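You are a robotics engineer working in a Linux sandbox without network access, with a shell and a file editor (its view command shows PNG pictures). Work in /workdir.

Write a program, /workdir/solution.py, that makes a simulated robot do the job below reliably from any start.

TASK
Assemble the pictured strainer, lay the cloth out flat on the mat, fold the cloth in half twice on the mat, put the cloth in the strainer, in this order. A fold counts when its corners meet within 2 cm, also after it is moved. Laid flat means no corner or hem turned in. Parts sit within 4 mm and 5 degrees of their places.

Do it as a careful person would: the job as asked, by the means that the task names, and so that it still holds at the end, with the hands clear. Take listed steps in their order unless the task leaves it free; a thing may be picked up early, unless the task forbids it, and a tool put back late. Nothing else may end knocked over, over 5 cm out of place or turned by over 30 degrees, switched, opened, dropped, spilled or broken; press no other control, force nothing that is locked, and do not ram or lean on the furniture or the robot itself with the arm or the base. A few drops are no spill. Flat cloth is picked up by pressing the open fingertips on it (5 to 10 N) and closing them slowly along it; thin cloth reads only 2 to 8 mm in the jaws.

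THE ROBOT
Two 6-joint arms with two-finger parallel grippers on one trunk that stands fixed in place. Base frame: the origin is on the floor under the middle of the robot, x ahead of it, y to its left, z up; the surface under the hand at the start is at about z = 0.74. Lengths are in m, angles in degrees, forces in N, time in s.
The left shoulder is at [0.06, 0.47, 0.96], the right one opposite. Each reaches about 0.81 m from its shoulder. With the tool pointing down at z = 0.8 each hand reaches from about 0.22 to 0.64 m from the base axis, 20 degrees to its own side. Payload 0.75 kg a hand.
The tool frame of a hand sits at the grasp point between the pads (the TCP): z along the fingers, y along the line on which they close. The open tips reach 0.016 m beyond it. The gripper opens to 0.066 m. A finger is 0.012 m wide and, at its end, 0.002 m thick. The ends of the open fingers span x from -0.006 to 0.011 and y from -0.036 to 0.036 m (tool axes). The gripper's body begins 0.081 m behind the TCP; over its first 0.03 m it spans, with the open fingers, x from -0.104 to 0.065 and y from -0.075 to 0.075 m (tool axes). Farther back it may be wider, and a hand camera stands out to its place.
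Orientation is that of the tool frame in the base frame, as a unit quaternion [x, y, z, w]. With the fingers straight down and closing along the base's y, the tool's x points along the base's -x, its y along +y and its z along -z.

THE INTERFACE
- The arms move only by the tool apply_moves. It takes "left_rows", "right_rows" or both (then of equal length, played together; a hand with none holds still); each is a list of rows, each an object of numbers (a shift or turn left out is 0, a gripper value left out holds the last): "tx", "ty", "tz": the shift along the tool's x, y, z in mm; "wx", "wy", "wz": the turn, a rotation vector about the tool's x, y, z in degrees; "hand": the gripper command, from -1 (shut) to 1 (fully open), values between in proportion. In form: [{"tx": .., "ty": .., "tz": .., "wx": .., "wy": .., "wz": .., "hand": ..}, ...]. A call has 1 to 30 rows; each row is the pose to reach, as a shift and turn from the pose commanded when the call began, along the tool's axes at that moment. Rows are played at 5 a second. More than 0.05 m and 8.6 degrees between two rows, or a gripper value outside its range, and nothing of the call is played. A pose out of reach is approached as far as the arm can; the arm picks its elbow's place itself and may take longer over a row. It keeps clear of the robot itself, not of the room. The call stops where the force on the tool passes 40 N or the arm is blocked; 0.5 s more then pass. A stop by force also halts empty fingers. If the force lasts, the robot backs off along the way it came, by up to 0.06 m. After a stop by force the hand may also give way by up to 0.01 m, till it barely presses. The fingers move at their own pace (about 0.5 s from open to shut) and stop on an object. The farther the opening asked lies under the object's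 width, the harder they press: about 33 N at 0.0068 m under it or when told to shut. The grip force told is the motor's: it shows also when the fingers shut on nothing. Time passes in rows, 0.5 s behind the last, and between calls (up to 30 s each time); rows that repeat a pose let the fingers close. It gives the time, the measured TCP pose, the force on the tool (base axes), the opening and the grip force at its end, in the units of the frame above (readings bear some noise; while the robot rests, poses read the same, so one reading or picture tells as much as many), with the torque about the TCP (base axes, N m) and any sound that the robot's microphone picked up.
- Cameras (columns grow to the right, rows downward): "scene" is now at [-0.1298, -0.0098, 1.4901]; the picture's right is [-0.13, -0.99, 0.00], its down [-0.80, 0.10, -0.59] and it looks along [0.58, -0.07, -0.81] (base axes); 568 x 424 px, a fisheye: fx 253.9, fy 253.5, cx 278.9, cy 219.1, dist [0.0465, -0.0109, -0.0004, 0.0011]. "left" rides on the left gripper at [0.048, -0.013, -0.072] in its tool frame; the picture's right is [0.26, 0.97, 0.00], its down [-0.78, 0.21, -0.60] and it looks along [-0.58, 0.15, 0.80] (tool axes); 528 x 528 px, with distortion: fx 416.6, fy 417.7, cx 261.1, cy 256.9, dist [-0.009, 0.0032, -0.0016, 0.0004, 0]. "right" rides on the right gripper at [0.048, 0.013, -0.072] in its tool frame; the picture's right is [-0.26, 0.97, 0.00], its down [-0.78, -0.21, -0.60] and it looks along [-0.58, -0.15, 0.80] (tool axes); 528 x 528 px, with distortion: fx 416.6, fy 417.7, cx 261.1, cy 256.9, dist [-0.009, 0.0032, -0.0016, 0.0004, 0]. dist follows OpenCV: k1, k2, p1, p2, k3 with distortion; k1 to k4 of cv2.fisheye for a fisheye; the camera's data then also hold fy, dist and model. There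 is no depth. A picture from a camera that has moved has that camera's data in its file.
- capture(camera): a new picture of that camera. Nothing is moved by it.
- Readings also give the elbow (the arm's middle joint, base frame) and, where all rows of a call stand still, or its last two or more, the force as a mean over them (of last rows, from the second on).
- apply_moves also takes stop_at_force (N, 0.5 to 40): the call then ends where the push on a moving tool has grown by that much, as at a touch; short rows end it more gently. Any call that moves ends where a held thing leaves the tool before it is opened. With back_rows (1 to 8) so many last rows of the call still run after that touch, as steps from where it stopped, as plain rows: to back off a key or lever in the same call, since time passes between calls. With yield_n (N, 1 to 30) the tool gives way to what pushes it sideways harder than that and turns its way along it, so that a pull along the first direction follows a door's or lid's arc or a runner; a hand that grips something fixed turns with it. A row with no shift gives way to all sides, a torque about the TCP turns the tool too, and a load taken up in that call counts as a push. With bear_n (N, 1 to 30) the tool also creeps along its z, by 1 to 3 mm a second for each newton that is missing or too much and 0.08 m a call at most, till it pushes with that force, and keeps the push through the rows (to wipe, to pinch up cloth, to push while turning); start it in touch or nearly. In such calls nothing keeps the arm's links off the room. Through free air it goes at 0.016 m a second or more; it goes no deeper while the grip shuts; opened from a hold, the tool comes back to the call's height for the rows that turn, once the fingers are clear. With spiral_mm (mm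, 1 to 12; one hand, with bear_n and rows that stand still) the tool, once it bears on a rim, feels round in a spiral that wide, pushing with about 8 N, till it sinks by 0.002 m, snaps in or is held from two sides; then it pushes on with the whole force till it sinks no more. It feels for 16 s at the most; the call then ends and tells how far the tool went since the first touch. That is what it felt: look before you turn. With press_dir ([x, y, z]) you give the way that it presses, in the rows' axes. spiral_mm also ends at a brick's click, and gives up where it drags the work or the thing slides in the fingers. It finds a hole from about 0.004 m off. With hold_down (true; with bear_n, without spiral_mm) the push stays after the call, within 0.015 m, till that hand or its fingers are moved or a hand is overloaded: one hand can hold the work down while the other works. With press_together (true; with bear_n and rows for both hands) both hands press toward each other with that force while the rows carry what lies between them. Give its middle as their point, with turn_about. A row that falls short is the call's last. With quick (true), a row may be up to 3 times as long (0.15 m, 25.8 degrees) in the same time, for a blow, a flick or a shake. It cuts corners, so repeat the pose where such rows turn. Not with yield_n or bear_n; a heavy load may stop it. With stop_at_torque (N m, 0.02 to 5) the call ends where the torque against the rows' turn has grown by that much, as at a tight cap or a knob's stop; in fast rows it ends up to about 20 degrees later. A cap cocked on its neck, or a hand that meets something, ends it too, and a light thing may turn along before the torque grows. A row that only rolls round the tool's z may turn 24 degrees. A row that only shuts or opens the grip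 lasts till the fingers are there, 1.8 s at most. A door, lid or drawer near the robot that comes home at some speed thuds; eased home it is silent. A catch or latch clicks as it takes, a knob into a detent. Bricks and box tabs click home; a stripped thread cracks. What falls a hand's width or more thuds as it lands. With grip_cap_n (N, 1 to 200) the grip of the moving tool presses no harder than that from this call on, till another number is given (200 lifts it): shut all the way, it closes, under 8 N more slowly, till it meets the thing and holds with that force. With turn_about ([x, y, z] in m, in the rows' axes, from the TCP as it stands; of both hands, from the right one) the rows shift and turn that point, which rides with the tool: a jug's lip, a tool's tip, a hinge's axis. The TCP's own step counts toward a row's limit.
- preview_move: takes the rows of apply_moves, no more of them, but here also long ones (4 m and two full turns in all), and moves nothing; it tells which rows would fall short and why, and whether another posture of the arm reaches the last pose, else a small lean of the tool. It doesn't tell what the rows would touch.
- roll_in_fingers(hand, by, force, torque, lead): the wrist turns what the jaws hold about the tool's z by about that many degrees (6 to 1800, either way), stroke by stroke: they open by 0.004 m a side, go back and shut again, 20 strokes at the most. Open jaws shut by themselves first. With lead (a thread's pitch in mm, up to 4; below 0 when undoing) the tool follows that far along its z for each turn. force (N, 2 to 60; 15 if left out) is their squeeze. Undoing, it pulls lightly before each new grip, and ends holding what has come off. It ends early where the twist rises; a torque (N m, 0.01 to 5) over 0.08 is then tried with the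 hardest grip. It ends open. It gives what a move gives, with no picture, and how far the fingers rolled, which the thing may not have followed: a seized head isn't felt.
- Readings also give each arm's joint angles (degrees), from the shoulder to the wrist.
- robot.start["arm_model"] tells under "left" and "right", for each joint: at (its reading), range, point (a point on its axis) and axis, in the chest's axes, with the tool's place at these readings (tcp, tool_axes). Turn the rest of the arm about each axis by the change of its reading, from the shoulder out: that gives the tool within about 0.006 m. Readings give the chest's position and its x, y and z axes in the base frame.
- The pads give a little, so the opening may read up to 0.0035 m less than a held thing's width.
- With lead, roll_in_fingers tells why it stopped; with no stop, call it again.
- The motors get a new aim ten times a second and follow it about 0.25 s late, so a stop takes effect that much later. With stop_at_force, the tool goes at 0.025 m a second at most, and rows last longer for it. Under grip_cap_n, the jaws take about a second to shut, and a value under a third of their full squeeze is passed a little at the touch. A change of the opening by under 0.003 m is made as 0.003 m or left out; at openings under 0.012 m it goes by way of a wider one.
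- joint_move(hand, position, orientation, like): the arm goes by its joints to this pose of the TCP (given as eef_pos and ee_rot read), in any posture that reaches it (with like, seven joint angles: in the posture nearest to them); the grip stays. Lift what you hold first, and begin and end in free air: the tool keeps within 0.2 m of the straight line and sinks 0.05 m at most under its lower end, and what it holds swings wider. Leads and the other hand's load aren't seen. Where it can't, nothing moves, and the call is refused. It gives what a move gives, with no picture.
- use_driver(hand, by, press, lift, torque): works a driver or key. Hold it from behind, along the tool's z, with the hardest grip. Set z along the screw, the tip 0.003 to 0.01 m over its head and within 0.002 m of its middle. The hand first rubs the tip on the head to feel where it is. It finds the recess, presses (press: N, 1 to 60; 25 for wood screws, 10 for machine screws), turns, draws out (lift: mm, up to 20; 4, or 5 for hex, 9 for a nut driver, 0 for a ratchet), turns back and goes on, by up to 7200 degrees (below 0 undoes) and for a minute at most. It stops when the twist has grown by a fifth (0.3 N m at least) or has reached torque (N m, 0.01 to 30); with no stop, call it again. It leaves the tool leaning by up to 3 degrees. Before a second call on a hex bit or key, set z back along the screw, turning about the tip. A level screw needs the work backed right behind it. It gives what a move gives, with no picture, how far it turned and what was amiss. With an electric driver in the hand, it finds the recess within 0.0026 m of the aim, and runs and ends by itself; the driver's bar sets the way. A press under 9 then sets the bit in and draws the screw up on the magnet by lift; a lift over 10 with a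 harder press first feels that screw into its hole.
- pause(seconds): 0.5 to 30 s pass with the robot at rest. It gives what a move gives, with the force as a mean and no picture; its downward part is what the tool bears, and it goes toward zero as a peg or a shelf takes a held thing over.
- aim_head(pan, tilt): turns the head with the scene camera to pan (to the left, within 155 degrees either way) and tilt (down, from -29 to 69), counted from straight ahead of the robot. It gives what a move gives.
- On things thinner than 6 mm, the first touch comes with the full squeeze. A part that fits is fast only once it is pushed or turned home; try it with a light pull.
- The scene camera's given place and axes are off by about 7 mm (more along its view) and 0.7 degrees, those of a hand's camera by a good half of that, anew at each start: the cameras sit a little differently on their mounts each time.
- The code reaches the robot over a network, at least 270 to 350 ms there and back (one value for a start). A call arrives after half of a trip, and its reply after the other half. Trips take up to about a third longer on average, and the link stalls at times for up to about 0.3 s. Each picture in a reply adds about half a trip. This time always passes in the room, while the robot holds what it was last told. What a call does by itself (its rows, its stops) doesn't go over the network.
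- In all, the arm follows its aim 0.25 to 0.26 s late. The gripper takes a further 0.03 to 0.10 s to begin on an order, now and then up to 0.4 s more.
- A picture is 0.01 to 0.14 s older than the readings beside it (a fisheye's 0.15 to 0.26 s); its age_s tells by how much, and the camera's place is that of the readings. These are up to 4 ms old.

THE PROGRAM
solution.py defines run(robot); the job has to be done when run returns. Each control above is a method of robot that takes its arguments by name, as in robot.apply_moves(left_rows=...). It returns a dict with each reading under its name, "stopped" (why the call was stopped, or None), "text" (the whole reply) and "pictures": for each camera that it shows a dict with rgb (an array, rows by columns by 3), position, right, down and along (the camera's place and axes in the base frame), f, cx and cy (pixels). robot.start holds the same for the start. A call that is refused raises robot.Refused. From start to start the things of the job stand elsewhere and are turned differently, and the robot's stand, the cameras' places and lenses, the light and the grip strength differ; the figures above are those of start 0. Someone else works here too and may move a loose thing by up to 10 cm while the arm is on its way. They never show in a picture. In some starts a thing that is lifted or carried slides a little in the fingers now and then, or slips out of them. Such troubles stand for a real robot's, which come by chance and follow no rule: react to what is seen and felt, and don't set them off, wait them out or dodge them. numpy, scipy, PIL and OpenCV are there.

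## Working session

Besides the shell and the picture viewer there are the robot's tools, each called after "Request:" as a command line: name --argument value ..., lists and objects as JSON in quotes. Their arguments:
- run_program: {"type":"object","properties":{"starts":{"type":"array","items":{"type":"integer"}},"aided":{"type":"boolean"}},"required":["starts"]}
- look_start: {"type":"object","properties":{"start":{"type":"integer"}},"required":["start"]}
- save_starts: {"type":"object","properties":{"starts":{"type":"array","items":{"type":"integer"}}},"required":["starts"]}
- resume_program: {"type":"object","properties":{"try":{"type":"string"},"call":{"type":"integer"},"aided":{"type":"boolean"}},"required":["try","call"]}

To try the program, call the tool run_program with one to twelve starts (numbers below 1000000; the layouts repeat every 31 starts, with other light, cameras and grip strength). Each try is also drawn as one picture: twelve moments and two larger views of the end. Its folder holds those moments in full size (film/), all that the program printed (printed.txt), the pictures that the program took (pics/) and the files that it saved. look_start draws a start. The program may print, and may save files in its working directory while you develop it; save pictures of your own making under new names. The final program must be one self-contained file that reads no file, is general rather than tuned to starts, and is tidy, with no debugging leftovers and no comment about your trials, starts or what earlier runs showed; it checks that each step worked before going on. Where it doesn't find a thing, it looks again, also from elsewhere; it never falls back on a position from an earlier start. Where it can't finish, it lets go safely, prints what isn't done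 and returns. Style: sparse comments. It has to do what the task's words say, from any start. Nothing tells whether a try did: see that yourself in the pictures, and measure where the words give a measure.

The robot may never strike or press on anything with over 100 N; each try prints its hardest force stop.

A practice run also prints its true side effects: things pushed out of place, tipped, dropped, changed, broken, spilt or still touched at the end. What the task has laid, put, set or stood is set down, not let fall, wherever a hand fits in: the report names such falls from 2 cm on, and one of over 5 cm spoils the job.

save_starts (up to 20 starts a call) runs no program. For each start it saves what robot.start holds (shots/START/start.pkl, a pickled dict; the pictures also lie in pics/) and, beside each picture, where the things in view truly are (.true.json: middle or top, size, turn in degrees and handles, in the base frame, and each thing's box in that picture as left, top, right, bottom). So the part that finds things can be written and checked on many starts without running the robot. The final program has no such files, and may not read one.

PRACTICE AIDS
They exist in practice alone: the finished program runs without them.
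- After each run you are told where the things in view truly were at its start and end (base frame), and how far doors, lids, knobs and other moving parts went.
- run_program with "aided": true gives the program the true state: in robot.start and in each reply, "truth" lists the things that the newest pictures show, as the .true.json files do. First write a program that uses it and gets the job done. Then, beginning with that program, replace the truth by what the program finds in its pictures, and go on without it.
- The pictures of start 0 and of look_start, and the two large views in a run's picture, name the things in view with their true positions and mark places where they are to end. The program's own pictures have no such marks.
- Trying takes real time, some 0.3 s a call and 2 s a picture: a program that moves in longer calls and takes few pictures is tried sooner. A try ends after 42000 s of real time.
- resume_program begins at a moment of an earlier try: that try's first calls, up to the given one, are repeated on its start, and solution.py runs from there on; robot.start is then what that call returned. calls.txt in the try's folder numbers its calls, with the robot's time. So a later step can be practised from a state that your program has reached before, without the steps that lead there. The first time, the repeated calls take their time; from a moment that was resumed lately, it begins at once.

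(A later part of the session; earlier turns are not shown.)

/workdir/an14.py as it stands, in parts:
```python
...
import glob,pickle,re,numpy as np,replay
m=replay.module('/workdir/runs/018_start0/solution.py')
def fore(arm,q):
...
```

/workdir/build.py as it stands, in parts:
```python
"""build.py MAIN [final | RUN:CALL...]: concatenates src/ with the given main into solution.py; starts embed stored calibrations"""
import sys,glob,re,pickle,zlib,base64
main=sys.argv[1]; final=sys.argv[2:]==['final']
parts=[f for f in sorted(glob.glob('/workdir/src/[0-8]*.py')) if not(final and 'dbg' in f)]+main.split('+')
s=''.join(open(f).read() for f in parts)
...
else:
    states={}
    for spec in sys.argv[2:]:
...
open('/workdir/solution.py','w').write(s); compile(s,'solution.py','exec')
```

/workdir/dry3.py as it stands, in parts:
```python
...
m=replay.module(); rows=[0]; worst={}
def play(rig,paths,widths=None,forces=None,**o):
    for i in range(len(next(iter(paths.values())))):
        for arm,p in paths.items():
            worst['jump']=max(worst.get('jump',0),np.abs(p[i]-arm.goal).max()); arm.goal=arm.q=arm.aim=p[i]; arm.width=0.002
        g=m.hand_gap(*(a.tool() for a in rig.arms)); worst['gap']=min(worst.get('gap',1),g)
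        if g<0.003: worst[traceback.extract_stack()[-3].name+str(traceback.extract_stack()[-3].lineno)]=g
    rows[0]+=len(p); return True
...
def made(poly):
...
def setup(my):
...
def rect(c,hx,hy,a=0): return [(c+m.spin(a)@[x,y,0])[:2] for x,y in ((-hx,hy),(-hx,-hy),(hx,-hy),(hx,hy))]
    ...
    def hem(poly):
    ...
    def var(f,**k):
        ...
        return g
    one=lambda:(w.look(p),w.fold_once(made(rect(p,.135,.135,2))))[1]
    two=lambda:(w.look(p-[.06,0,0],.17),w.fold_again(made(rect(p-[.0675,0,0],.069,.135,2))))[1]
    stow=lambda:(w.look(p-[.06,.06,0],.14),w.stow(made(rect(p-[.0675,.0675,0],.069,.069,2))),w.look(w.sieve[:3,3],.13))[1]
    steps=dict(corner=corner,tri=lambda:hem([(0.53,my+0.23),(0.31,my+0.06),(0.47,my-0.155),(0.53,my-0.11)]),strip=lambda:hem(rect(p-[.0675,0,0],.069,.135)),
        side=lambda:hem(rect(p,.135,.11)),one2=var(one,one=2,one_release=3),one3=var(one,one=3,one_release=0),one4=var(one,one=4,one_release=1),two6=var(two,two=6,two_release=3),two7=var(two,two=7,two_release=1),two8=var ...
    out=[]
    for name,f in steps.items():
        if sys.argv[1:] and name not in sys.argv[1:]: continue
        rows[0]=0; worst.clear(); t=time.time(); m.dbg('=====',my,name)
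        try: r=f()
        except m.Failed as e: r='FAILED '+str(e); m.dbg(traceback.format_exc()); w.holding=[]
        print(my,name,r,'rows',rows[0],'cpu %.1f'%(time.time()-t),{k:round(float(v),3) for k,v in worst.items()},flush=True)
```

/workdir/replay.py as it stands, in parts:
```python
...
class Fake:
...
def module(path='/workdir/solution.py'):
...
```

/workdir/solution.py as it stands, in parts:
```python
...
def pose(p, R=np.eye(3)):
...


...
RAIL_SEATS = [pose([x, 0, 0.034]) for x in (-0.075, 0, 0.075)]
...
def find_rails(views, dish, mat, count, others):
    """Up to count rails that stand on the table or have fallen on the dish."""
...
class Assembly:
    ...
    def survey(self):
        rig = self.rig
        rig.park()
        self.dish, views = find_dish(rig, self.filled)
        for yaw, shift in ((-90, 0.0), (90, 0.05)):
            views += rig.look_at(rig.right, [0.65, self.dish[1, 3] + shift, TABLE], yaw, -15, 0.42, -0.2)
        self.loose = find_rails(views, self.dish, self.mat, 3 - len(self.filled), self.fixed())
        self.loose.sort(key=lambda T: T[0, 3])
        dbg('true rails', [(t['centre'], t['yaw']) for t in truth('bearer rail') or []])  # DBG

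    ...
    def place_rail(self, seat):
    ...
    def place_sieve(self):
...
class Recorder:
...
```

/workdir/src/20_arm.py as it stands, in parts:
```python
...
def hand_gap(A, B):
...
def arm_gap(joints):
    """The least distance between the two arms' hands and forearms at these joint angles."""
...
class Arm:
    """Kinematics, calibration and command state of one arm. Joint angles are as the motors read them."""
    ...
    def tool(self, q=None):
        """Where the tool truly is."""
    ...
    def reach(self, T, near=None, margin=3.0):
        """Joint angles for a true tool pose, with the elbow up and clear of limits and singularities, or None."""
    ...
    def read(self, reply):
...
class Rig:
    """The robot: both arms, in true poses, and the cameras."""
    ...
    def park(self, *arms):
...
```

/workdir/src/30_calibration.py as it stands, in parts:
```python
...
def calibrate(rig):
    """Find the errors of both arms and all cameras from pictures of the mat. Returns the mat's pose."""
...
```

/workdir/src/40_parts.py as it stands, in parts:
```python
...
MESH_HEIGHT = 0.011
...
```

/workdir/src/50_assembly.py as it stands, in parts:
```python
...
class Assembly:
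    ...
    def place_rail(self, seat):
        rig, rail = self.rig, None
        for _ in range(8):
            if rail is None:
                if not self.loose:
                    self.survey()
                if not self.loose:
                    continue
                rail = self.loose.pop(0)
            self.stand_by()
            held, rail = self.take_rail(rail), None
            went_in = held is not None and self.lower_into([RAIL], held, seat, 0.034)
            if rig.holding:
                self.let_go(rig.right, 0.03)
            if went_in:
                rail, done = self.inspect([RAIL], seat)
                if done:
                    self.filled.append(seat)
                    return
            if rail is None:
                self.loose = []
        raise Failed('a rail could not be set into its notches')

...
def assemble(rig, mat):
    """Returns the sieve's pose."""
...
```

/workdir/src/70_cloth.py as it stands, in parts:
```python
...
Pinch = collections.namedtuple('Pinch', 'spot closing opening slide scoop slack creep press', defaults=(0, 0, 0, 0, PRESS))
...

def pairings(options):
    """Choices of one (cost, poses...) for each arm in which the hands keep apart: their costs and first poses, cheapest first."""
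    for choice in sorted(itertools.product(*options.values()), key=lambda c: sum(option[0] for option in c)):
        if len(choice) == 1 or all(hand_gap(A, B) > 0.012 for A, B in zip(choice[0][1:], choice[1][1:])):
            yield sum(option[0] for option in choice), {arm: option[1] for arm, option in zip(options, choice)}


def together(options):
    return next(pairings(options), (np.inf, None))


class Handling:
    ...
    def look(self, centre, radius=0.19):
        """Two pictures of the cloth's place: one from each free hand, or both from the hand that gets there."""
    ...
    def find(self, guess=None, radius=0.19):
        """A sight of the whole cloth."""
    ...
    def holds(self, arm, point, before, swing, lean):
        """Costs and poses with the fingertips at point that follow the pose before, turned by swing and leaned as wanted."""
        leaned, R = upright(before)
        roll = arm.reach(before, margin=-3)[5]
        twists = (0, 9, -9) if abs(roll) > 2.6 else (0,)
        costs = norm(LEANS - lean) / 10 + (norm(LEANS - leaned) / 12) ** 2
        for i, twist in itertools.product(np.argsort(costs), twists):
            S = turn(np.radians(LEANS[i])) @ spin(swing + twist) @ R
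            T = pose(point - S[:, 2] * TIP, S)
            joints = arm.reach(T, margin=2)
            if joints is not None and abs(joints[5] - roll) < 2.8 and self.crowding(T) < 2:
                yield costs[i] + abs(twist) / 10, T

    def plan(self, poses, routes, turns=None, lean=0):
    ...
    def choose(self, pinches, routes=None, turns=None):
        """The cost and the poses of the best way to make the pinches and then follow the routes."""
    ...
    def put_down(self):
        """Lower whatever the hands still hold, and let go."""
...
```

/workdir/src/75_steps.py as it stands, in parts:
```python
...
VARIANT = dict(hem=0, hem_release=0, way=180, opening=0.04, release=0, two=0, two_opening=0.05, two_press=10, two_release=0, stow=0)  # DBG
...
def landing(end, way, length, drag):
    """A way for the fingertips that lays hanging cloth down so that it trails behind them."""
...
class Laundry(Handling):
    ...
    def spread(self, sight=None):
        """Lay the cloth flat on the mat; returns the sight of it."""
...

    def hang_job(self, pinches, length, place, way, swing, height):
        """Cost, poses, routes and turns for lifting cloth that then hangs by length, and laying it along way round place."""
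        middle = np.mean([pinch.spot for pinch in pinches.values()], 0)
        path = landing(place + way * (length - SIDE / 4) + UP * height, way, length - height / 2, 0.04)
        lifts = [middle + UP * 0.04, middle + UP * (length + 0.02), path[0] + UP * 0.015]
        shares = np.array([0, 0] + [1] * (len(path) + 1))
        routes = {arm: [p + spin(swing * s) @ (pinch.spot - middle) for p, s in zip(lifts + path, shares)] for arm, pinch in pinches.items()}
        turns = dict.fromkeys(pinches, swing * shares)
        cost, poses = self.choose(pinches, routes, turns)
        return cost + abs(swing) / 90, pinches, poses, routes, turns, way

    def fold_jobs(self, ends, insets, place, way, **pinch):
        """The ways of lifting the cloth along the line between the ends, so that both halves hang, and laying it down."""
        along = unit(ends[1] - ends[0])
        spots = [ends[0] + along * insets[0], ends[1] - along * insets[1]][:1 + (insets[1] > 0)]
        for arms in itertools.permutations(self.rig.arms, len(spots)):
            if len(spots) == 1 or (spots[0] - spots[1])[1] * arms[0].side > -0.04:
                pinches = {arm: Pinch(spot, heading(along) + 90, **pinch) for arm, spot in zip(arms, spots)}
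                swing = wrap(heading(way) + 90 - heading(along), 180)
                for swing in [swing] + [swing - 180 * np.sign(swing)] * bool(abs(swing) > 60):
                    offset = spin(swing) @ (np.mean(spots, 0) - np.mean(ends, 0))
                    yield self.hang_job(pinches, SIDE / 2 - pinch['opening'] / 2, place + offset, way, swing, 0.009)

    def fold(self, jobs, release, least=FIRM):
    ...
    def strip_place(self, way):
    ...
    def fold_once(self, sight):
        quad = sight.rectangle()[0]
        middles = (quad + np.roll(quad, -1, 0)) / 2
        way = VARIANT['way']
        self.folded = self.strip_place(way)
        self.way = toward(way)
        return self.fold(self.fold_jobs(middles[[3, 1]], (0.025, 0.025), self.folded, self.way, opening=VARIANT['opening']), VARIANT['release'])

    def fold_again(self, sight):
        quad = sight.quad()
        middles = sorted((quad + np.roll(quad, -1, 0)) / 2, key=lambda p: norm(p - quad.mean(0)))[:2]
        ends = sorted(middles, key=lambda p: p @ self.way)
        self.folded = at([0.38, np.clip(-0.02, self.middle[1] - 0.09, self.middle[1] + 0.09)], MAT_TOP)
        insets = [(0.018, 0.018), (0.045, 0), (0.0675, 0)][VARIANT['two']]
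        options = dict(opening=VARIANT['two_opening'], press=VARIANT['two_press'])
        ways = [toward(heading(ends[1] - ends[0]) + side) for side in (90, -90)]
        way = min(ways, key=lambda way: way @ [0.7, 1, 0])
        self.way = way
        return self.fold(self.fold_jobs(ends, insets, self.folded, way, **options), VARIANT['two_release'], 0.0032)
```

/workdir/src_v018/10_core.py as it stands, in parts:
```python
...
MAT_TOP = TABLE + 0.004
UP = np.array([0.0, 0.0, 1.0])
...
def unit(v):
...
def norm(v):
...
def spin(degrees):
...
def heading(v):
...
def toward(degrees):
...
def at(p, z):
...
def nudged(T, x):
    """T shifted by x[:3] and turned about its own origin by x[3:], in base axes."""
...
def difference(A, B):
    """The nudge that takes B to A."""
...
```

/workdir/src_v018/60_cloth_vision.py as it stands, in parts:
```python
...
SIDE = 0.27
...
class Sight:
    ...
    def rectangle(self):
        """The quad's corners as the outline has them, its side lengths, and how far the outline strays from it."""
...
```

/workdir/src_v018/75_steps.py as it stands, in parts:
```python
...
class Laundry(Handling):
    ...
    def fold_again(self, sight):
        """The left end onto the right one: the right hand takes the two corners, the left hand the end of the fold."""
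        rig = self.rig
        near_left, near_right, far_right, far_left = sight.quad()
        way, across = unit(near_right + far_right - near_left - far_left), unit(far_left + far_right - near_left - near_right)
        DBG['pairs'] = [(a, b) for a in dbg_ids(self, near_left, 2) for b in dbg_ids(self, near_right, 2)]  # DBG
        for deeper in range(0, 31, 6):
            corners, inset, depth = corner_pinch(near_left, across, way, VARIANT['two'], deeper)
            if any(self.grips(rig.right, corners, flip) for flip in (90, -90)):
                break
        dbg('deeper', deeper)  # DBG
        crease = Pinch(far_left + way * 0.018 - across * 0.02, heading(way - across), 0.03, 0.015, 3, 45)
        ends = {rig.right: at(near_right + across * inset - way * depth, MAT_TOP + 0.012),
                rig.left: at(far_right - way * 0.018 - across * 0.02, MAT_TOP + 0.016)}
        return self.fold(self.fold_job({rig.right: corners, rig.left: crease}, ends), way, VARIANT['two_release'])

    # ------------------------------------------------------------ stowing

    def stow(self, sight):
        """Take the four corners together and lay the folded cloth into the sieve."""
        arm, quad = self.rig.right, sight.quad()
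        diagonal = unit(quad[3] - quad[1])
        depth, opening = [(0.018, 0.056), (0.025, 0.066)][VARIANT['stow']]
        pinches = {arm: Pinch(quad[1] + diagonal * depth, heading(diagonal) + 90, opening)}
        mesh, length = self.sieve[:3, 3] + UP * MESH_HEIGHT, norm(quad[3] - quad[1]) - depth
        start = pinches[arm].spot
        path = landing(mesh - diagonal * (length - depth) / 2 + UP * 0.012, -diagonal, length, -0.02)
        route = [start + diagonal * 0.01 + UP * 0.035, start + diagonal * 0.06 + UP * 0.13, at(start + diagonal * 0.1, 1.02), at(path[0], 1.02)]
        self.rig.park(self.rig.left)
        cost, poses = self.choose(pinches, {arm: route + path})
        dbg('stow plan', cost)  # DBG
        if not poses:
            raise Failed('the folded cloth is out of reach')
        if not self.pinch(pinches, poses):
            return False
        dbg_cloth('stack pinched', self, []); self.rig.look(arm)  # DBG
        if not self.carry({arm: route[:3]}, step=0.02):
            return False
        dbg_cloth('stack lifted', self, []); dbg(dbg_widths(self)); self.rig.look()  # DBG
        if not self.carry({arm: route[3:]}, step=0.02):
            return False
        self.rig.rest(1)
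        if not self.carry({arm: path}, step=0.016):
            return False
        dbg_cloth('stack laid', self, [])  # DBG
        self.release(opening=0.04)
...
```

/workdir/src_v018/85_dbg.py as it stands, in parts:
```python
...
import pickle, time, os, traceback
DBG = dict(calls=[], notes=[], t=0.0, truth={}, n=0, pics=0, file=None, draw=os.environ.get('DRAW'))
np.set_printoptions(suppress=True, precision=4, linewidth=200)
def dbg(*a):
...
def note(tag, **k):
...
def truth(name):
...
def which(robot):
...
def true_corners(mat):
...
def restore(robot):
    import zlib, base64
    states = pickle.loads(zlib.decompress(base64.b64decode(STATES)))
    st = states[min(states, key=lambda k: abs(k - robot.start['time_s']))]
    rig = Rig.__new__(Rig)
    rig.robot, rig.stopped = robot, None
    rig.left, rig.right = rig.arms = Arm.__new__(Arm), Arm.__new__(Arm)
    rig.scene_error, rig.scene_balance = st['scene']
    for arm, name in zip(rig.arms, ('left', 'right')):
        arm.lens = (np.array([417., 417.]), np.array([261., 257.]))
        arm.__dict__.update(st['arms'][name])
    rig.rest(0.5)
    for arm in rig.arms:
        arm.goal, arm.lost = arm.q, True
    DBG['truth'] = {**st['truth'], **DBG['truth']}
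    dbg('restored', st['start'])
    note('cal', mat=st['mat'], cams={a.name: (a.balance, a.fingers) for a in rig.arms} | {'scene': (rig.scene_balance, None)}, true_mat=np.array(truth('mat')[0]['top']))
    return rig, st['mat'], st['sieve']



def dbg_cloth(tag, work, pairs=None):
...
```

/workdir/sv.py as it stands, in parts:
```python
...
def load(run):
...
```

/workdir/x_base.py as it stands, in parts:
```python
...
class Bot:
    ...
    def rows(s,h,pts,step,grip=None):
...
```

```bash
cd /workdir && python3 - <<'E'
c=open('src/75_steps.py').read()
i=c.index("    def hang_job"); j=c.index("    def fold_jobs")
c=c[:i]+'''    def hang_job(self, pinches, length, tail, way, swing=0.0, drag=0.04):
        """Cost, poses, routes and turns for lifting cloth that then hangs by length, and laying it along way from tail on."""
        middle = np.mean([pinch.spot for pinch in pinches.values()], 0)
        path = landing(tail + way * length + UP * 0.009, way, length - 0.004, drag)
        top = path[0][2] + (0.015 if tail[2] < MAT_TOP + 0.01 else 0.05)
        lifts = [middle + UP * 0.04, at(middle, top), at(path[0], top)]
        shares = np.array([0, 0] + [1] * (len(path) + 1))
        routes = {arm: [p + spin(swing * s) @ (pinch.spot - middle) for p, s in zip(lifts + path, shares)] for arm, pinch in pinches.items()}
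        turns = dict.fromkeys(pinches, swing * shares)
        cost, poses = self.choose(pinches, routes, turns)
        return cost + abs(swing) / 90, pinches, poses, routes, turns, way

'''+c[j:]
c=c.replace("yield self.hang_job(pinches, SIDE / 2 - pinch['opening'] / 2, place + offset, way, swing, 0.009)","yield self.hang_job(pinches, SIDE / 2 - pinch['opening'] / 2, place + offset - way * SIDE / 4, way, swing)")
c=c.replace("VARIANT['two_release'], 0.0032)","VARIANT['two_release'])")
c=c.replace("        self.way = toward(way)\n","        self.way = self.first_way = toward(way)\n")
c+='''
    # ------------------------------------------------------------ stowing

    def stow(self, sight, style, place):
        """Lay the folded cloth into the sieve."""
        arm, quad, way = self.rig.right, sight.quad(), self.way
        middle = quad.mean(0)
        crease = max((quad + np.roll(quad, -1, 0)) / 2, key=lambda p: p @ way)
        diagonal = unit(self.way + self.first_way) * (1 if style == 1 else -1)
        if style in (0, 4):
            pinch = Pinch(crease - way * 0.012, heading(-way), 0.056, press=10) if style == 0 else Pinch(crease - way * 0.035, heading(-way), 0.05, 0.025, 12, press=10)
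            length, tail, drag = SIDE / 2 - 0.038, place - way * SIDE / 4, 0.02
        elif style in (1, 2):
            pinch = Pinch(max(quad, key=lambda p: p @ diagonal) - diagonal * 0.022, heading(diagonal) + 90, 0.056, press=10)
            way = diagonal * np.sign(diagonal @ [-0.5, -1, 0])
            length, tail, drag = 0.168, place - way * 0.095, 0.015
        else:
            pinch = Pinch(middle, heading(way), 0.066, press=10)
            length, tail, drag = 0.036, place - way * 0.036, -0.035
        dbg('stow', style, place)  # DBG
        return self.fold([self.hang_job({arm: pinch}, length, tail, way, drag=drag)], 3 if style == 3 else 0)
'''
open('src/75_steps.py','w').write(c)
d=open('src/85_dbg.py').read()
d=d.replace("DBG = dict(calls=[]","DBG = dict(hems=0, limit=1e9, calls=[]")
d=d.replace("    rig.robot, rig.stopped = robot, None\n","    rig.robot, rig.stopped, rig.holding = robot, None, []\n")
d+='''

class Overtime(Exception):
    pass


def dbg_time():
    if DBG['t'] > DBG['limit']:
        raise Overtime


def dbg_pairs(work, crease, closing):
    """Each corner on one side of the crease with the corner nearest to its mirror image."""
    if not truth('cloth'):
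        return []
    c, n = true_corners(work.mat), toward(closing)
    side = (c - crease) @ n
    order = np.argsort(side)
    mirror = c - 2 * side[:, None] * n
    a, b = order[:2]; p, q = order[2:]
    return [(a, p), (b, q)] if norm(mirror[a] - c[p]) + norm(mirror[b] - c[q]) < norm(mirror[a] - c[q]) + norm(mirror[b] - c[p]) else [(a, q), (b, p)]
'''
open('src/85_dbg.py','w').write(d)
E
cat > exp/e5.py <<'E'


def cloth_trials(robot, rig, mat, sieve, s, limit=1250):
    work = Laundry(rig, mat, sieve)
    sight = None
    DBG.update(limit=limit, hems=s)

    def attempt(step, *a):
        try:
            done = step(sight, *a)
        except Failed as e:
            dbg('TROUBLE', e); done = False
        if rig.holding:
            work.put_down()
        return done

    def report(tag, done, radius, centre=None):
        sight = work.find(work.folded if centre is None else centre, radius if done else 0.19)
        q, sides, stray = sight.rectangle()
        dbg_cloth(tag, work, DBG['pairs'] or []); dbg('shape', done, sight.area, np.round(sides * 1000), stray)
        return sight

    for t in range(6):
        k = s + 5 * t
        VARIANT.update(way=(180, 180, 0)[k % 3], opening=(0.04, 0.05)[k // 3 % 2], release=(0, 2, 0, 1, 3)[k % 5],
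                       two=(0, 1, 0, 2)[k % 4], two_opening=(0.05, 0.066, 0.04)[k // 4 % 3], two_press=(10, 6, 15, 10, 4)[k % 5], two_release=(0, 2, 1)[k // 2 % 3])
        sight = work.spread(sight)
        dbg_cloth('FLAT', work); dbg('VARIANT', s, t, VARIANT)
        done = attempt(work.fold_once)
        sight = report('FOLD1', done, 0.17)
        if done and sight.area < 0.62:
            done = attempt(work.fold_again)
            sight = report('FOLD2', done, 0.14)
            for n in range(3):
                if not done or sight.area > 0.38:
                    break
                real = n == 2 or (n == 1 and sight.area > 0.32)
                if real and DBG['t'] < limit - 250:
                    break
                style = (3, 0, 1, 4, 2)[(k + 2 * n) % 5]
                done = attempt(work.stow, style, sieve[:3, 3] + UP * MESH_HEIGHT if real else work.folded)
                if real:
                    sight = work.look(sieve[:3, 3], 0.13)
                    dbg_cloth('STOWED', work, []); dbg('shape', done, sight.area)
                    rig.park()
                    return
                sight = report('MOVED', done, 0.14)


def run(robot):
    rig = Rig(robot)
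    mat = calibrate(rig)
    note('cal', mat=mat, cams={a.name: (a.balance, a.fingers) for a in rig.arms} | {'scene': (rig.scene_balance, None)}, true_mat=np.array(truth('mat')[0]['top']))
    try:
        DBG['limit'] = 800
        sieve = assemble(rig, mat)
        note('state', sieve=sieve, mat=mat, scene=(rig.scene_error, rig.scene_balance), arms={a.name: dict(a.__dict__) for a in rig.arms})
        cloth_trials(robot, rig, mat, sieve, which(robot))
    except Overtime:
        dbg('OVERTIME')
    except Exception as e:
        dbg('FAILED', e, traceback.format_exc()); print('FAILED', e)
E
python3 - <<'E'
s=open('/workdir/dry3.py').read()
i=s.index("    one=lambda"); j=s.index("    out=[]")
s=s[:i]+'''    one=lambda:(w.look(p),w.fold_once(made(rect(p,.135,.135,2))))[1]
    def two():
        w.way=w.first_way=m.toward(m.VARIANT['way']); c=w.strip_place(m.VARIANT['way']); w.look(c,.17); return w.fold_again(made(rect(c,.069,.135,2)))
    def stow(style,real=True):
        def f():
            w.look(w.folded,.14); r=w.stow(made(rect(w.folded,.069,.069,2)),style,w.sieve[:3,3]+m.UP*m.MESH_HEIGHT if real else w.folded); w.look(w.sieve[:3,3],.13); return r
        return f
    tri=lambda:hem([(0.53,my+0.23),(0.31,my+0.06),(0.47,my-0.155),(0.53,my-0.11)])
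    steps=dict(corner=corner,tri=var(tri,hem=0,hem_release=2),tri3=var(tri,hem=3,hem_release=1),side=var(lambda:hem(rect(p,.135,.11)),hem=2,hem_release=0),
        oneA=var(one,way=0,release=2),oneB=var(one,way=180,release=2),two0=var(two,two=0,two_release=2),two0b=var(two,two=0,two_opening=0.066,two_release=0),two1=var(two,two=1),
        stow0=stow(0),stow1=stow(1),stow2=stow(2),stow3=stow(3),stow4=stow(4),mock=stow(1,False))
'''+s[j:]
s=s.replace("w.holding=[]","w.rig.holding=[]").replace("g=m.hand_gap(*(a.tool() for a in rig.arms))","g=m.arm_gap({a:a.q for a in rig.arms})")
open('/workdir/dry3.py','w').write(s)
E
grep -n "for _ in range(8)" src/50_assembly.py; sed -i 's/^        for _ in range(8):$/&\n            dbg_time()  # DBG/' src/50_assembly.py; python3 build.py exp/e5.py && time python3 dry3.py
```

```text
215:        for _ in range(8):
309:        for _ in range(8):
-0.05 corner True rows 181 cpu 1.4 {'jump': 0.253, 'gap': 0.081}
-0.05 tri True rows 104 cpu 3.2 {'jump': 0.233, 'gap': 0.024}
-0.05 tri3 True rows 109 cpu 2.8 {'jump': 0.172, 'gap': 0.016}
-0.05 side True rows 105 cpu 7.6 {'jump': 0.21, 'gap': 0.004}
-0.05 oneA True rows 106 cpu 1.5 {'jump': 0.136, 'gap': 0.017}
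-0.05 oneB True rows 98 cpu 1.5 {'jump': 0.146, 'gap': 0.017}
-0.05 two0 True rows 94 cpu 3.9 {'jump': 0.223, 'gap': 0.005}
-0.05 two0b True rows 84 cpu 3.9 {'jump': 0.223, 'gap': 0.005}
-0.05 two1 True rows 90 cpu 0.6 {'jump': 0.166, 'gap': 0.013}
-0.05 stow0 True rows 85 cpu 0.7 {'jump': 0.154, 'gap': 0.414}
-0.05 stow1 True rows 94 cpu 0.7 {'jump': 0.212, 'gap': 0.414}
-0.05 stow2 True rows 99 cpu 0.9 {'jump': 0.203, 'gap': 0.385}
-0.05 stow3 True rows 86 cpu 0.7 {'jump': 0.152, 'gap': 0.414}
-0.05 stow4 True rows 88 cpu 0.8 {'jump': 0.154, 'gap': 0.414}
-0.05 mock True rows 87 cpu 0.7 {'jump': 0.22, 'gap': 0.365}
0 corner True rows 179 cpu 1.2 {'jump': 0.294, 'gap': 0.078}
0 tri True rows 102 cpu 3.3 {'jump': 0.279, 'gap': 0.006}
0 tri3 True rows 110 cpu 3.0 {'jump': 0.216, 'gap': 0.014}
0 side True rows 108 cpu 6.3 {'jump': 0.243, 'gap': 0.016}
0 oneA True rows 103 cpu 0.9 {'jump': 0.145, 'gap': 0.033}
0 oneB True rows 99 cpu 0.9 {'jump': 0.147, 'gap': 0.026}
0 two0 True rows 86 cpu 3.3 {'jump': 0.226, 'gap': -0.004, 'carry1689': 0.001}
0 two0b True rows 77 cpu 3.4 {'jump': 0.204, 'gap': 0.011}
0 two1 True rows 86 cpu 0.7 {'jump': 0.204, 'gap': 0.019}
0 stow0 True rows 110 cpu 0.8 {'jump': 0.165, 'gap': 0.396}
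0 stow1 True rows 90 cpu 0.7 {'jump': 0.212, 'gap': 0.414}
0 stow2 True rows 96 cpu 0.9 {'jump': 0.203, 'gap': 0.385}
0 stow3 True rows 82 cpu 0.7 {'jump': 0.161, 'gap': 0.414}
0 stow4 True rows 84 cpu 0.8 {'jump': 0.165, 'gap': 0.414}
0 mock True rows 85 cpu 0.7 {'jump': 0.22, 'gap': 0.365}
0.05 corner True rows 188 cpu 1.1 {'jump': 0.317, 'gap': 0.082}
0.05 tri True rows 102 cpu 3.5 {'jump': 0.249, 'gap': 0.018}
0.05 tri3 True rows 106 cpu 2.6 {'jump': 0.157, 'gap': 0.014}
0.05 side True rows 104 cpu 5.7 {'jump': 0.255, 'gap': 0.011}
0.05 oneA True rows 107 cpu 0.9 {'jump': 0.134, 'gap': 0.018}
0.05 oneB True rows 100 cpu 0.9 {'jump': 0.154, 'gap': 0.018}
0.05 two0 True rows 85 cpu 3.4 {'jump': 0.205, 'gap': 0.001, 'carry1689': 0.001}
0.05 two0b True rows 76 cpu 3.4 {'jump': 0.205, 'gap': 0.011}
0.05 two1 True rows 85 cpu 0.7 {'jump': 0.204, 'gap': 0.019}
0.05 stow0 True rows 107 cpu 0.8 {'jump': 0.166, 'gap': 0.396}
0.05 stow1 True rows 88 cpu 0.7 {'jump': 0.212, 'gap': 0.414}
0.05 stow2 True rows 92 cpu 0.8 {'jump': 0.203, 'gap': 0.385}
0.05 stow3 True rows 78 cpu 0.7 {'jump': 0.16, 'gap': 0.414}
0.05 stow4 FAILED the hands do not reach across the cloth rows 7 cpu 0.3 {'jump': 0.081, 'gap': 0.414}
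0.05 mock True rows 78 cpu 0.7 {'jump': 0.22, 'gap': 0.365}
0.1 corner True rows 191 cpu 1.1 {'jump': 0.284, 'gap': 0.054}
0.1 tri True rows 99 cpu 2.6 {'jump': 0.273, 'gap': 0.009}
0.1 tri3 True rows 103 cpu 2.6 {'jump': 0.216, 'gap': 0.02}
0.1 side True rows 96 cpu 7.2 {'jump': 0.185, 'gap': 0.012}
0.1 oneA True rows 101 cpu 0.7 {'jump': 0.208, 'gap': 0.015}
0.1 oneB True rows 98 cpu 1.5 {'jump': 0.208, 'gap': 0.021}
0.1 two0 True rows 84 cpu 4.5 {'jump': 0.212, 'gap': 0.008}
0.1 two0b True rows 76 cpu 4.3 {'jump': 0.212, 'gap': 0.012}
0.1 two1 True rows 82 cpu 0.7 {'jump': 0.236, 'gap': 0.024}
0.1 stow0 True rows 110 cpu 0.7 {'jump': 0.169, 'gap': 0.392}
0.1 stow1 True rows 122 cpu 0.7 {'jump': 0.185, 'gap': 0.049}
0.1 stow2 True rows 125 cpu 0.8 {'jump': 0.185, 'gap': 0.049}
0.1 stow3 True rows 108 cpu 0.7 {'jump': 0.179, 'gap': 0.049}
0.1 stow4 FAILED the hands do not reach across the cloth rows 21 cpu 0.4 {'jump': 0.135, 'gap': 0.049}
0.1 mock True rows 109 cpu 0.8 {'jump': 0.157, 'gap': 0.049}
real	1m54.298s
user	1m54.324s
sys	0m0.148s
```

```bash
cd /workdir && python3 - <<'E'
c=open('src/70_cloth.py').read()
c=c.replace("                yield costs[i] + abs(twist) / 10, T\n","                yield costs[i] + abs(twist) / 10, T, nudged(before, difference(T, before) / 2)\n")
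c=c.replace("all(hand_gap(A, B) > 0.012 for A, B in zip(choice[0][1:], choice[1][1:]))","all(hand_gap(A, B) > 0.011 for A, B in zip(choice[0][1:], choice[1][1:]))")
open('src/70_cloth.py','w').write(c)
E
python3 build.py exp/e5.py && python3 dry3.py oneB two0 two0b tri; cat > an15.py <<'E'
"""least arm gaps along the logged free moves of the assembly"""
import glob,pickle,numpy as np,replay
m=replay.module()
for d in sorted(glob.glob('runs/018_start*')):
    start,calls,notes=pickle.load(open(d+'/log.pkl','rb'))
    for p in start['pictures'].values(): p.setdefault('rgb',np.zeros((8,8,3),np.uint8))
    arms={n:m.Arm(n,start) for n in('left','right')}; q={a:a.q for a in arms.values()}; out=[]
    for tag,n,k in notes:
        if tag=='state': break
        if tag=='play':
            a=arms[k['arm']]; b=dict(q); q[a]=k['goal']
            out.append((round(min(m.arm_gap({x:b[x]+(q[x]-b[x])*t for x in q}) for t in(.25,.5,.75,1)),3),n))
    print(d,sorted(out[4:])[:4],'start %.3f'%m.arm_gap({a:a.q for a in arms.values()}))
E
python3 an15.py | sed 's/np.float64//g'
```

```text
-0.05 tri True rows 107 cpu 3.4 {'jump': 0.233, 'gap': 0.024}
-0.05 oneB True rows 98 cpu 1.6 {'jump': 0.146, 'gap': 0.017}
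-0.05 two0 True rows 99 cpu 5.2 {'jump': 0.234, 'gap': 0.007}
-0.05 two0b True rows 96 cpu 5.3 {'jump': 0.271, 'gap': 0.007}
0 tri True rows 104 cpu 3.4 {'jump': 0.279, 'gap': 0.006}
0 oneB True rows 96 cpu 0.9 {'jump': 0.147, 'gap': 0.022}
0 two0 True rows 86 cpu 3.5 {'jump': 0.226, 'gap': -0.004, 'carry1689': 0.001}
0 two0b True rows 77 cpu 3.4 {'jump': 0.204, 'gap': 0.011}
0.05 tri True rows 105 cpu 3.3 {'jump': 0.249, 'gap': 0.018}
0.05 oneB True rows 99 cpu 0.8 {'jump': 0.154, 'gap': 0.018}
0.05 two0 True rows 86 cpu 3.2 {'jump': 0.262, 'gap': 0.005}
0.05 two0b True rows 76 cpu 3.1 {'jump': 0.205, 'gap': 0.008}
0.1 tri True rows 108 cpu 2.4 {'jump': 0.273, 'gap': 0.019}
0.1 oneB True rows 95 cpu 1.4 {'jump': 0.208, 'gap': 0.019}
0.1 two0 True rows 93 cpu 4.1 {'jump': 0.223, 'gap': 0.011}
0.1 two0b True rows 92 cpu 4.0 {'jump': 0.223, 'gap': 0.011}
runs/018_start0 [((0.043), 356), ((0.044), 358), ((0.048), 355), ((0.097), 354)] start 0.155
runs/018_start1 [((0.007), 302), ((0.029), 300), ((0.033), 279), ((0.033), 280)] start 0.654
runs/018_start10 [((0.044), 302), ((0.047), 301), ((0.049), 304), ((0.093), 300)] start 0.573
runs/018_start11 [((0.021), 361), ((0.023), 363), ((0.031), 360), ((0.035), 359)] start 0.228
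runs/018_start2 [((0.041), 194), ((0.051), 193), ((0.053), 190), ((0.067), 133)] start 0.184
runs/018_start3 [((0.039), 264), ((0.04), 266), ((0.043), 263), ((0.095), 250)] start 0.510
runs/018_start4 [((0.056), 277), ((0.061), 276), ((0.063), 131), ((0.064), 203)] start 0.074
runs/018_start5 [((0.126), 92), ((0.127), 122), ((0.13), 90), ((0.131), 120)] start 0.563
runs/018_start6 [((0.109), 132), ((0.112), 131), ((0.118), 199), ((0.119), 128)] start 0.186
runs/018_start7 [((0.036), 305), ((0.076), 303), ((0.077), 302), ((0.085), 292)] start 0.182
runs/018_start8 [((0.035), 221), ((0.037), 223), ((0.04), 220), ((0.087), 214)] start 0.255
runs/018_start9 [((-0.029), 460), ((0.087), 141), ((0.093), 138), ((0.094), 139)] start 0.590
```

```bash
cd /workdir && python3 - <<'E'
c=open('src/70_cloth.py').read()
i=c.index("def pairings"); j=c.index("def together")
c=c[:i]+'''def pairings(options):
    """Choices of one (cost, poses...) for each arm in which the arms keep apart: their costs and first poses, cheapest first."""
    for choice in sorted(itertools.product(*options.values()), key=lambda c: sum(option[0] for option in c)):
        poses = {arm: option[1] for arm, option in zip(options, choice)}
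        if len(choice) == 1 or (all(hand_gap(A, B) > 0.011 for A, B in zip(choice[0][1:], choice[1][1:]))
                                and arm_gap({arm: arm.reach(T, margin=-3) for arm, T in poses.items()}) > 0.008):
            yield sum(option[0] for option in choice), poses


'''+c[j:]
open('src/70_cloth.py','w').write(c)
E
python3 build.py exp/e5.py && python3 dry3.py oneB two0 two0b tri
```

```text
-0.05 tri True rows 107 cpu 3.0 {'jump': 0.233, 'gap': 0.024}
-0.05 oneB True rows 98 cpu 1.5 {'jump': 0.146, 'gap': 0.017}
-0.05 two0 True rows 99 cpu 4.6 {'jump': 0.234, 'gap': 0.007}
-0.05 two0b True rows 96 cpu 4.7 {'jump': 0.271, 'gap': 0.007}
0 tri True rows 104 cpu 3.1 {'jump': 0.279, 'gap': 0.006}
0 oneB True rows 96 cpu 0.9 {'jump': 0.147, 'gap': 0.022}
0 two0 True rows 87 cpu 3.1 {'jump': 0.23, 'gap': 0.011}
0 two0b True rows 76 cpu 3.0 {'jump': 0.202, 'gap': 0.011}
0.05 tri True rows 105 cpu 3.2 {'jump': 0.249, 'gap': 0.018}
0.05 oneB True rows 99 cpu 0.9 {'jump': 0.154, 'gap': 0.018}
0.05 two0 True rows 87 cpu 3.1 {'jump': 0.283, 'gap': 0.011}
0.05 two0b True rows 76 cpu 3.0 {'jump': 0.205, 'gap': 0.008}
0.1 tri True rows 108 cpu 2.5 {'jump': 0.273, 'gap': 0.019}
0.1 oneB True rows 95 cpu 1.5 {'jump': 0.208, 'gap': 0.019}
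0.1 two0 True rows 93 cpu 4.1 {'jump': 0.223, 'gap': 0.011}
0.1 two0b True rows 92 cpu 4.2 {'jump': 0.223, 'gap': 0.011}
```

```bash
cd /workdir && cat > dry5.py <<'E'
"""dry5.py: the assembly on an ideal robot with made-up sightings"""
from dry3 import *
import glob
for my in (-0.05,0.1):
    w=setup(my); rig=w.rig; mat=w.mat; dish=m.pose([0.398,my-0.325,0.74])
    rails=[m.pose([x,my-0.3,0.74],m.spin(a)) for x,a in((0.56,3),(0.66,-5),(0.75,4))]; count=[0]
    def play2(rig,paths,widths=None,forces=None,**o):
        old={a:a.width for a in paths}; play(rig,paths)
        for a in paths:
            x=(widths or {}).get(a); a.width=old[a] if x is None else max(np.ravel(x)[-1],0.014 if count[0]<3 else 0.006)
        return True
    m.Rig.play=play2; m.Rig.look=lambda rig,arm=None:None
    m.fit=lambda shapes,views,T,*a,**k:(T,0.9); m.find_dish=lambda rig,r:(dish,[]); m.find_rails=lambda v,d,mt,c,o:rails[3-c:]
    sv=[m.pose([0.38,my+0.33,0.74],m.spin(8))]
    m.find_sieve=lambda v,c,z:sv[0] if c[1]>my+0.15 else m.pose(m.at(c,z)); m.notch_contrast=lambda v,T:T[0,0]
    work=m.Assembly(rig,mat); t=time.time(); worst.clear(); rows[0]=0
    for seat in m.RAIL_SEATS: work.place_rail(seat); count[0]+=1
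    work.place_sieve(); rig.park()
    print(my,rows,worst,time.time()-t)
    count[0]=0; work.filled=[]; work.dish=dish; ease=work.ease_in; n=[0]
    def bad(*a): n[0]+=1; return ease(*a) and n[0]>10
    work.ease_in=bad; work.place_rail(m.RAIL_SEATS[0]); print('retries',n)
E
python3 dry5.py; grep -c . /tmp/dbg.txt; grep -i "NO WAY\|GAVE" /tmp/dbg.txt | head
cat > t_rails.py <<'E'
import pickle,numpy as np,replay,sys
old=replay.module('/workdir/runs/018_start0/solution.py'); new=replay.module()
for run in sys.argv[1:]:
    def spy(views,dish,mat,count,others):
        a=orig(views,dish,mat,count,others)
        for v in views: v.__class__=new.View
        o=[(new.DISH if s is old.DISH else new.RAIL,T) for s,T in others]
        b=new.find_rails(views,dish,mat,count,o)
        for v in views: v.__class__=old.View
        print(run,count,[np.round(T[:3,3],3).tolist() for T in a],[np.round(T[:3,3],3).tolist() for T in b],[t['centre'] for t in old.truth('bearer rail')],flush=True)
        return a
    orig=getattr(old,'orig',None) or old.find_rails; old.orig=orig; old.find_rails=spy
    fake=replay.Fake('runs/'+run)
    try:
        rig=old.Rig(old.Recorder(fake)); mat=old.calibrate(rig); old.assemble(rig,mat)
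    except BaseException as e: print(repr(e))
E
grep -c "true rails" runs/018_start*/dbg.txt
```

```text
-0.05 [478] {'jump': np.float64(0.40579110431231635), 'gap': np.float64(0.03926633012924836)} 1.150174617767334
retries [11]
225
[0 0s p0] GAVE UP 0.014
runs/018_start0/dbg.txt:2
runs/018_start1/dbg.txt:1
runs/018_start10/dbg.txt:2
runs/018_start11/dbg.txt:1
runs/018_start2/dbg.txt:8
runs/018_start3/dbg.txt:1
runs/018_start4/dbg.txt:7
runs/018_start5/dbg.txt:8
runs/018_start6/dbg.txt:7
runs/018_start7/dbg.txt:1
runs/018_start8/dbg.txt:1
runs/018_start9/dbg.txt:3Traceback (most recent call last):
  File "/workdir/dry5.py", line 17, in <module>
    for seat in m.RAIL_SEATS: work.place_rail(seat); count[0]+=1
                              ~~~~~~~~~~~~~~~^^^^^^
  File "/workdir/solution.py", line 1202, in place_rail
    held, rail = self.take_rail(rail), None
                 ~~~~~~~~~~~~~~^^^^^^
  File "/workdir/solution.py", line 1173, in take_rail
    rig.go({arm: backed(plan(rail)[0], 0.09)})
                        ~~~~^^^^^^
  File "/workdir/solution.py", line 1171, in plan
    return plan_grasp(arm, apply(rail, [0, 0, 0.016]), [look], 0.016, 0.0085, range(-44, 45, 4), obstacles, 0.6 * tilt)
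  File "/workdir/solution.py", line 1011, in plan_grasp
    raise Failed(f'a part lies out of the {arm.name} arm\'s reach')
sol.Failed: a part lies out of the right arm's reach
```

```bash
cd /workdir && sed -i 's/m.pose(\[x,my-0.3,0.74\]/m.pose([x,-0.36,0.74]/' dry5.py && python3 dry5.py && timeout 500 python3 t_rails.py 018_start5 018_start6 2>&1 | cut -c1-330
```

```text
-0.05 [478] {'jump': np.float64(0.40579110431231635), 'gap': np.float64(0.03926633012924836)} 1.1889615058898926
retries [11]
0.1 [461] {'jump': np.float64(0.273442557330013), 'gap': np.float64(0.018341650373188613)} 1.2231824398040771
retries [11]
018_start5 3 [[0.554, -0.368, 0.74], [0.634, -0.395, 0.74], [0.709, -0.419, 0.74]] [[0.554, -0.368, 0.74], [0.634, -0.395, 0.74], [0.709, -0.419, 0.74]] [[0.554, -0.361, 0.757], [0.635, -0.387, 0.757], [0.71, -0.41, 0.757]]
018_start5 1 [[0.317, -0.504, 0.74]] [[0.454, -0.227, 0.761]] [[0.323, -0.374, 0.791], [0.398, -0.376, 0.791], [0.473, -0.375, 0.794]]
018_start5 1 [[0.317, -0.502, 0.74]] [[0.453, -0.227, 0.76]] [[0.323, -0.374, 0.791], [0.398, -0.376, 0.791], [0.473, -0.375, 0.794]]
018_start5 1 [[0.317, -0.505, 0.74]] [[0.453, -0.227, 0.761]] [[0.323, -0.374, 0.791], [0.398, -0.376, 0.791], [0.473, -0.375, 0.794]]
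018_start5 1 [[0.317, -0.505, 0.74]] [[0.454, -0.227, 0.762]] [[0.323, -0.374, 0.791], [0.398, -0.376, 0.791], [0.473, -0.375, 0.794]]
018_start5 1 [[0.317, -0.505, 0.74]] [[0.455, -0.227, 0.761]] [[0.323, -0.374, 0.791], [0.398, -0.376, 0.791], [0.473, -0.375, 0.794]]
018_start5 1 [[0.317, -0.505, 0.74]] [[0.454, -0.227, 0.761]] [[0.323, -0.374, 0.791], [0.398, -0.376, 0.791], [0.473, -0.375, 0.794]]
018_start5 1 [[0.317, -0.506, 0.74]] [[0.454, -0.227, 0.76]] [[0.323, -0.374, 0.791], [0.398, -0.376, 0.791], [0.473, -0.375, 0.794]]
Failed('a rail could not be set into its notches')
018_start6 3 [[0.614, -0.377, 0.74], [0.691, -0.323, 0.74], [0.562, -0.366, 0.74]] [[0.614, -0.377, 0.74], [0.691, -0.323, 0.74], [0.562, -0.366, 0.74]] [[0.553, -0.373, 0.757], [0.603, -0.385, 0.757], [0.682, -0.332, 0.757]]
018_start6 3 [[0.614, -0.377, 0.74], [0.691, -0.323, 0.74]] [[0.614, -0.377, 0.74], [0.691, -0.323, 0.74], [0.345, -0.369, 0.772]] [[0.324, -0.374, 0.794], [0.603, -0.385, 0.757], [0.682, -0.332, 0.757]]
018_start6 3 [[0.691, -0.323, 0.74], [0.373, -0.487, 0.74]] [[0.691, -0.323, 0.74], [0.373, -0.487, 0.74], [0.341, -0.369, 0.77]] [[0.32, -0.373, 0.794], [0.361, -0.375, 0.798], [0.682, -0.332, 0.757]]
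018_start6 3 [[0.691, -0.323, 0.74], [0.372, -0.487, 0.74]] [[0.691, -0.323, 0.74], [0.372, -0.487, 0.74], [0.34, -0.369, 0.769]] [[0.32, -0.373, 0.794], [0.361, -0.375, 0.798], [0.682, -0.332, 0.757]]
018_start6 3 [[0.691, -0.323, 0.74], [0.373, -0.488, 0.74]] [[0.691, -0.323, 0.74], [0.373, -0.488, 0.74], [0.341, -0.369, 0.772]] [[0.32, -0.373, 0.794], [0.361, -0.375, 0.798], [0.682, -0.332, 0.757]]
018_start6 3 [[0.691, -0.323, 0.74], [0.372, -0.489, 0.74]] [[0.691, -0.323, 0.74], [0.372, -0.489, 0.74], [0.341, -0.371, 0.767]] [[0.32, -0.373, 0.794], [0.361, -0.375, 0.798], [0.682, -0.332, 0.757]]
018_start6 3 [[0.691, -0.323, 0.74]] [[0.691, -0.323, 0.74], [0.342, -0.369, 0.772], [0.333, -0.47, 0.786]] [[0.32, -0.373, 0.794], [0.361, -0.375, 0.798], [0.682, -0.332, 0.757]]
Failed('the dish was not found')
```

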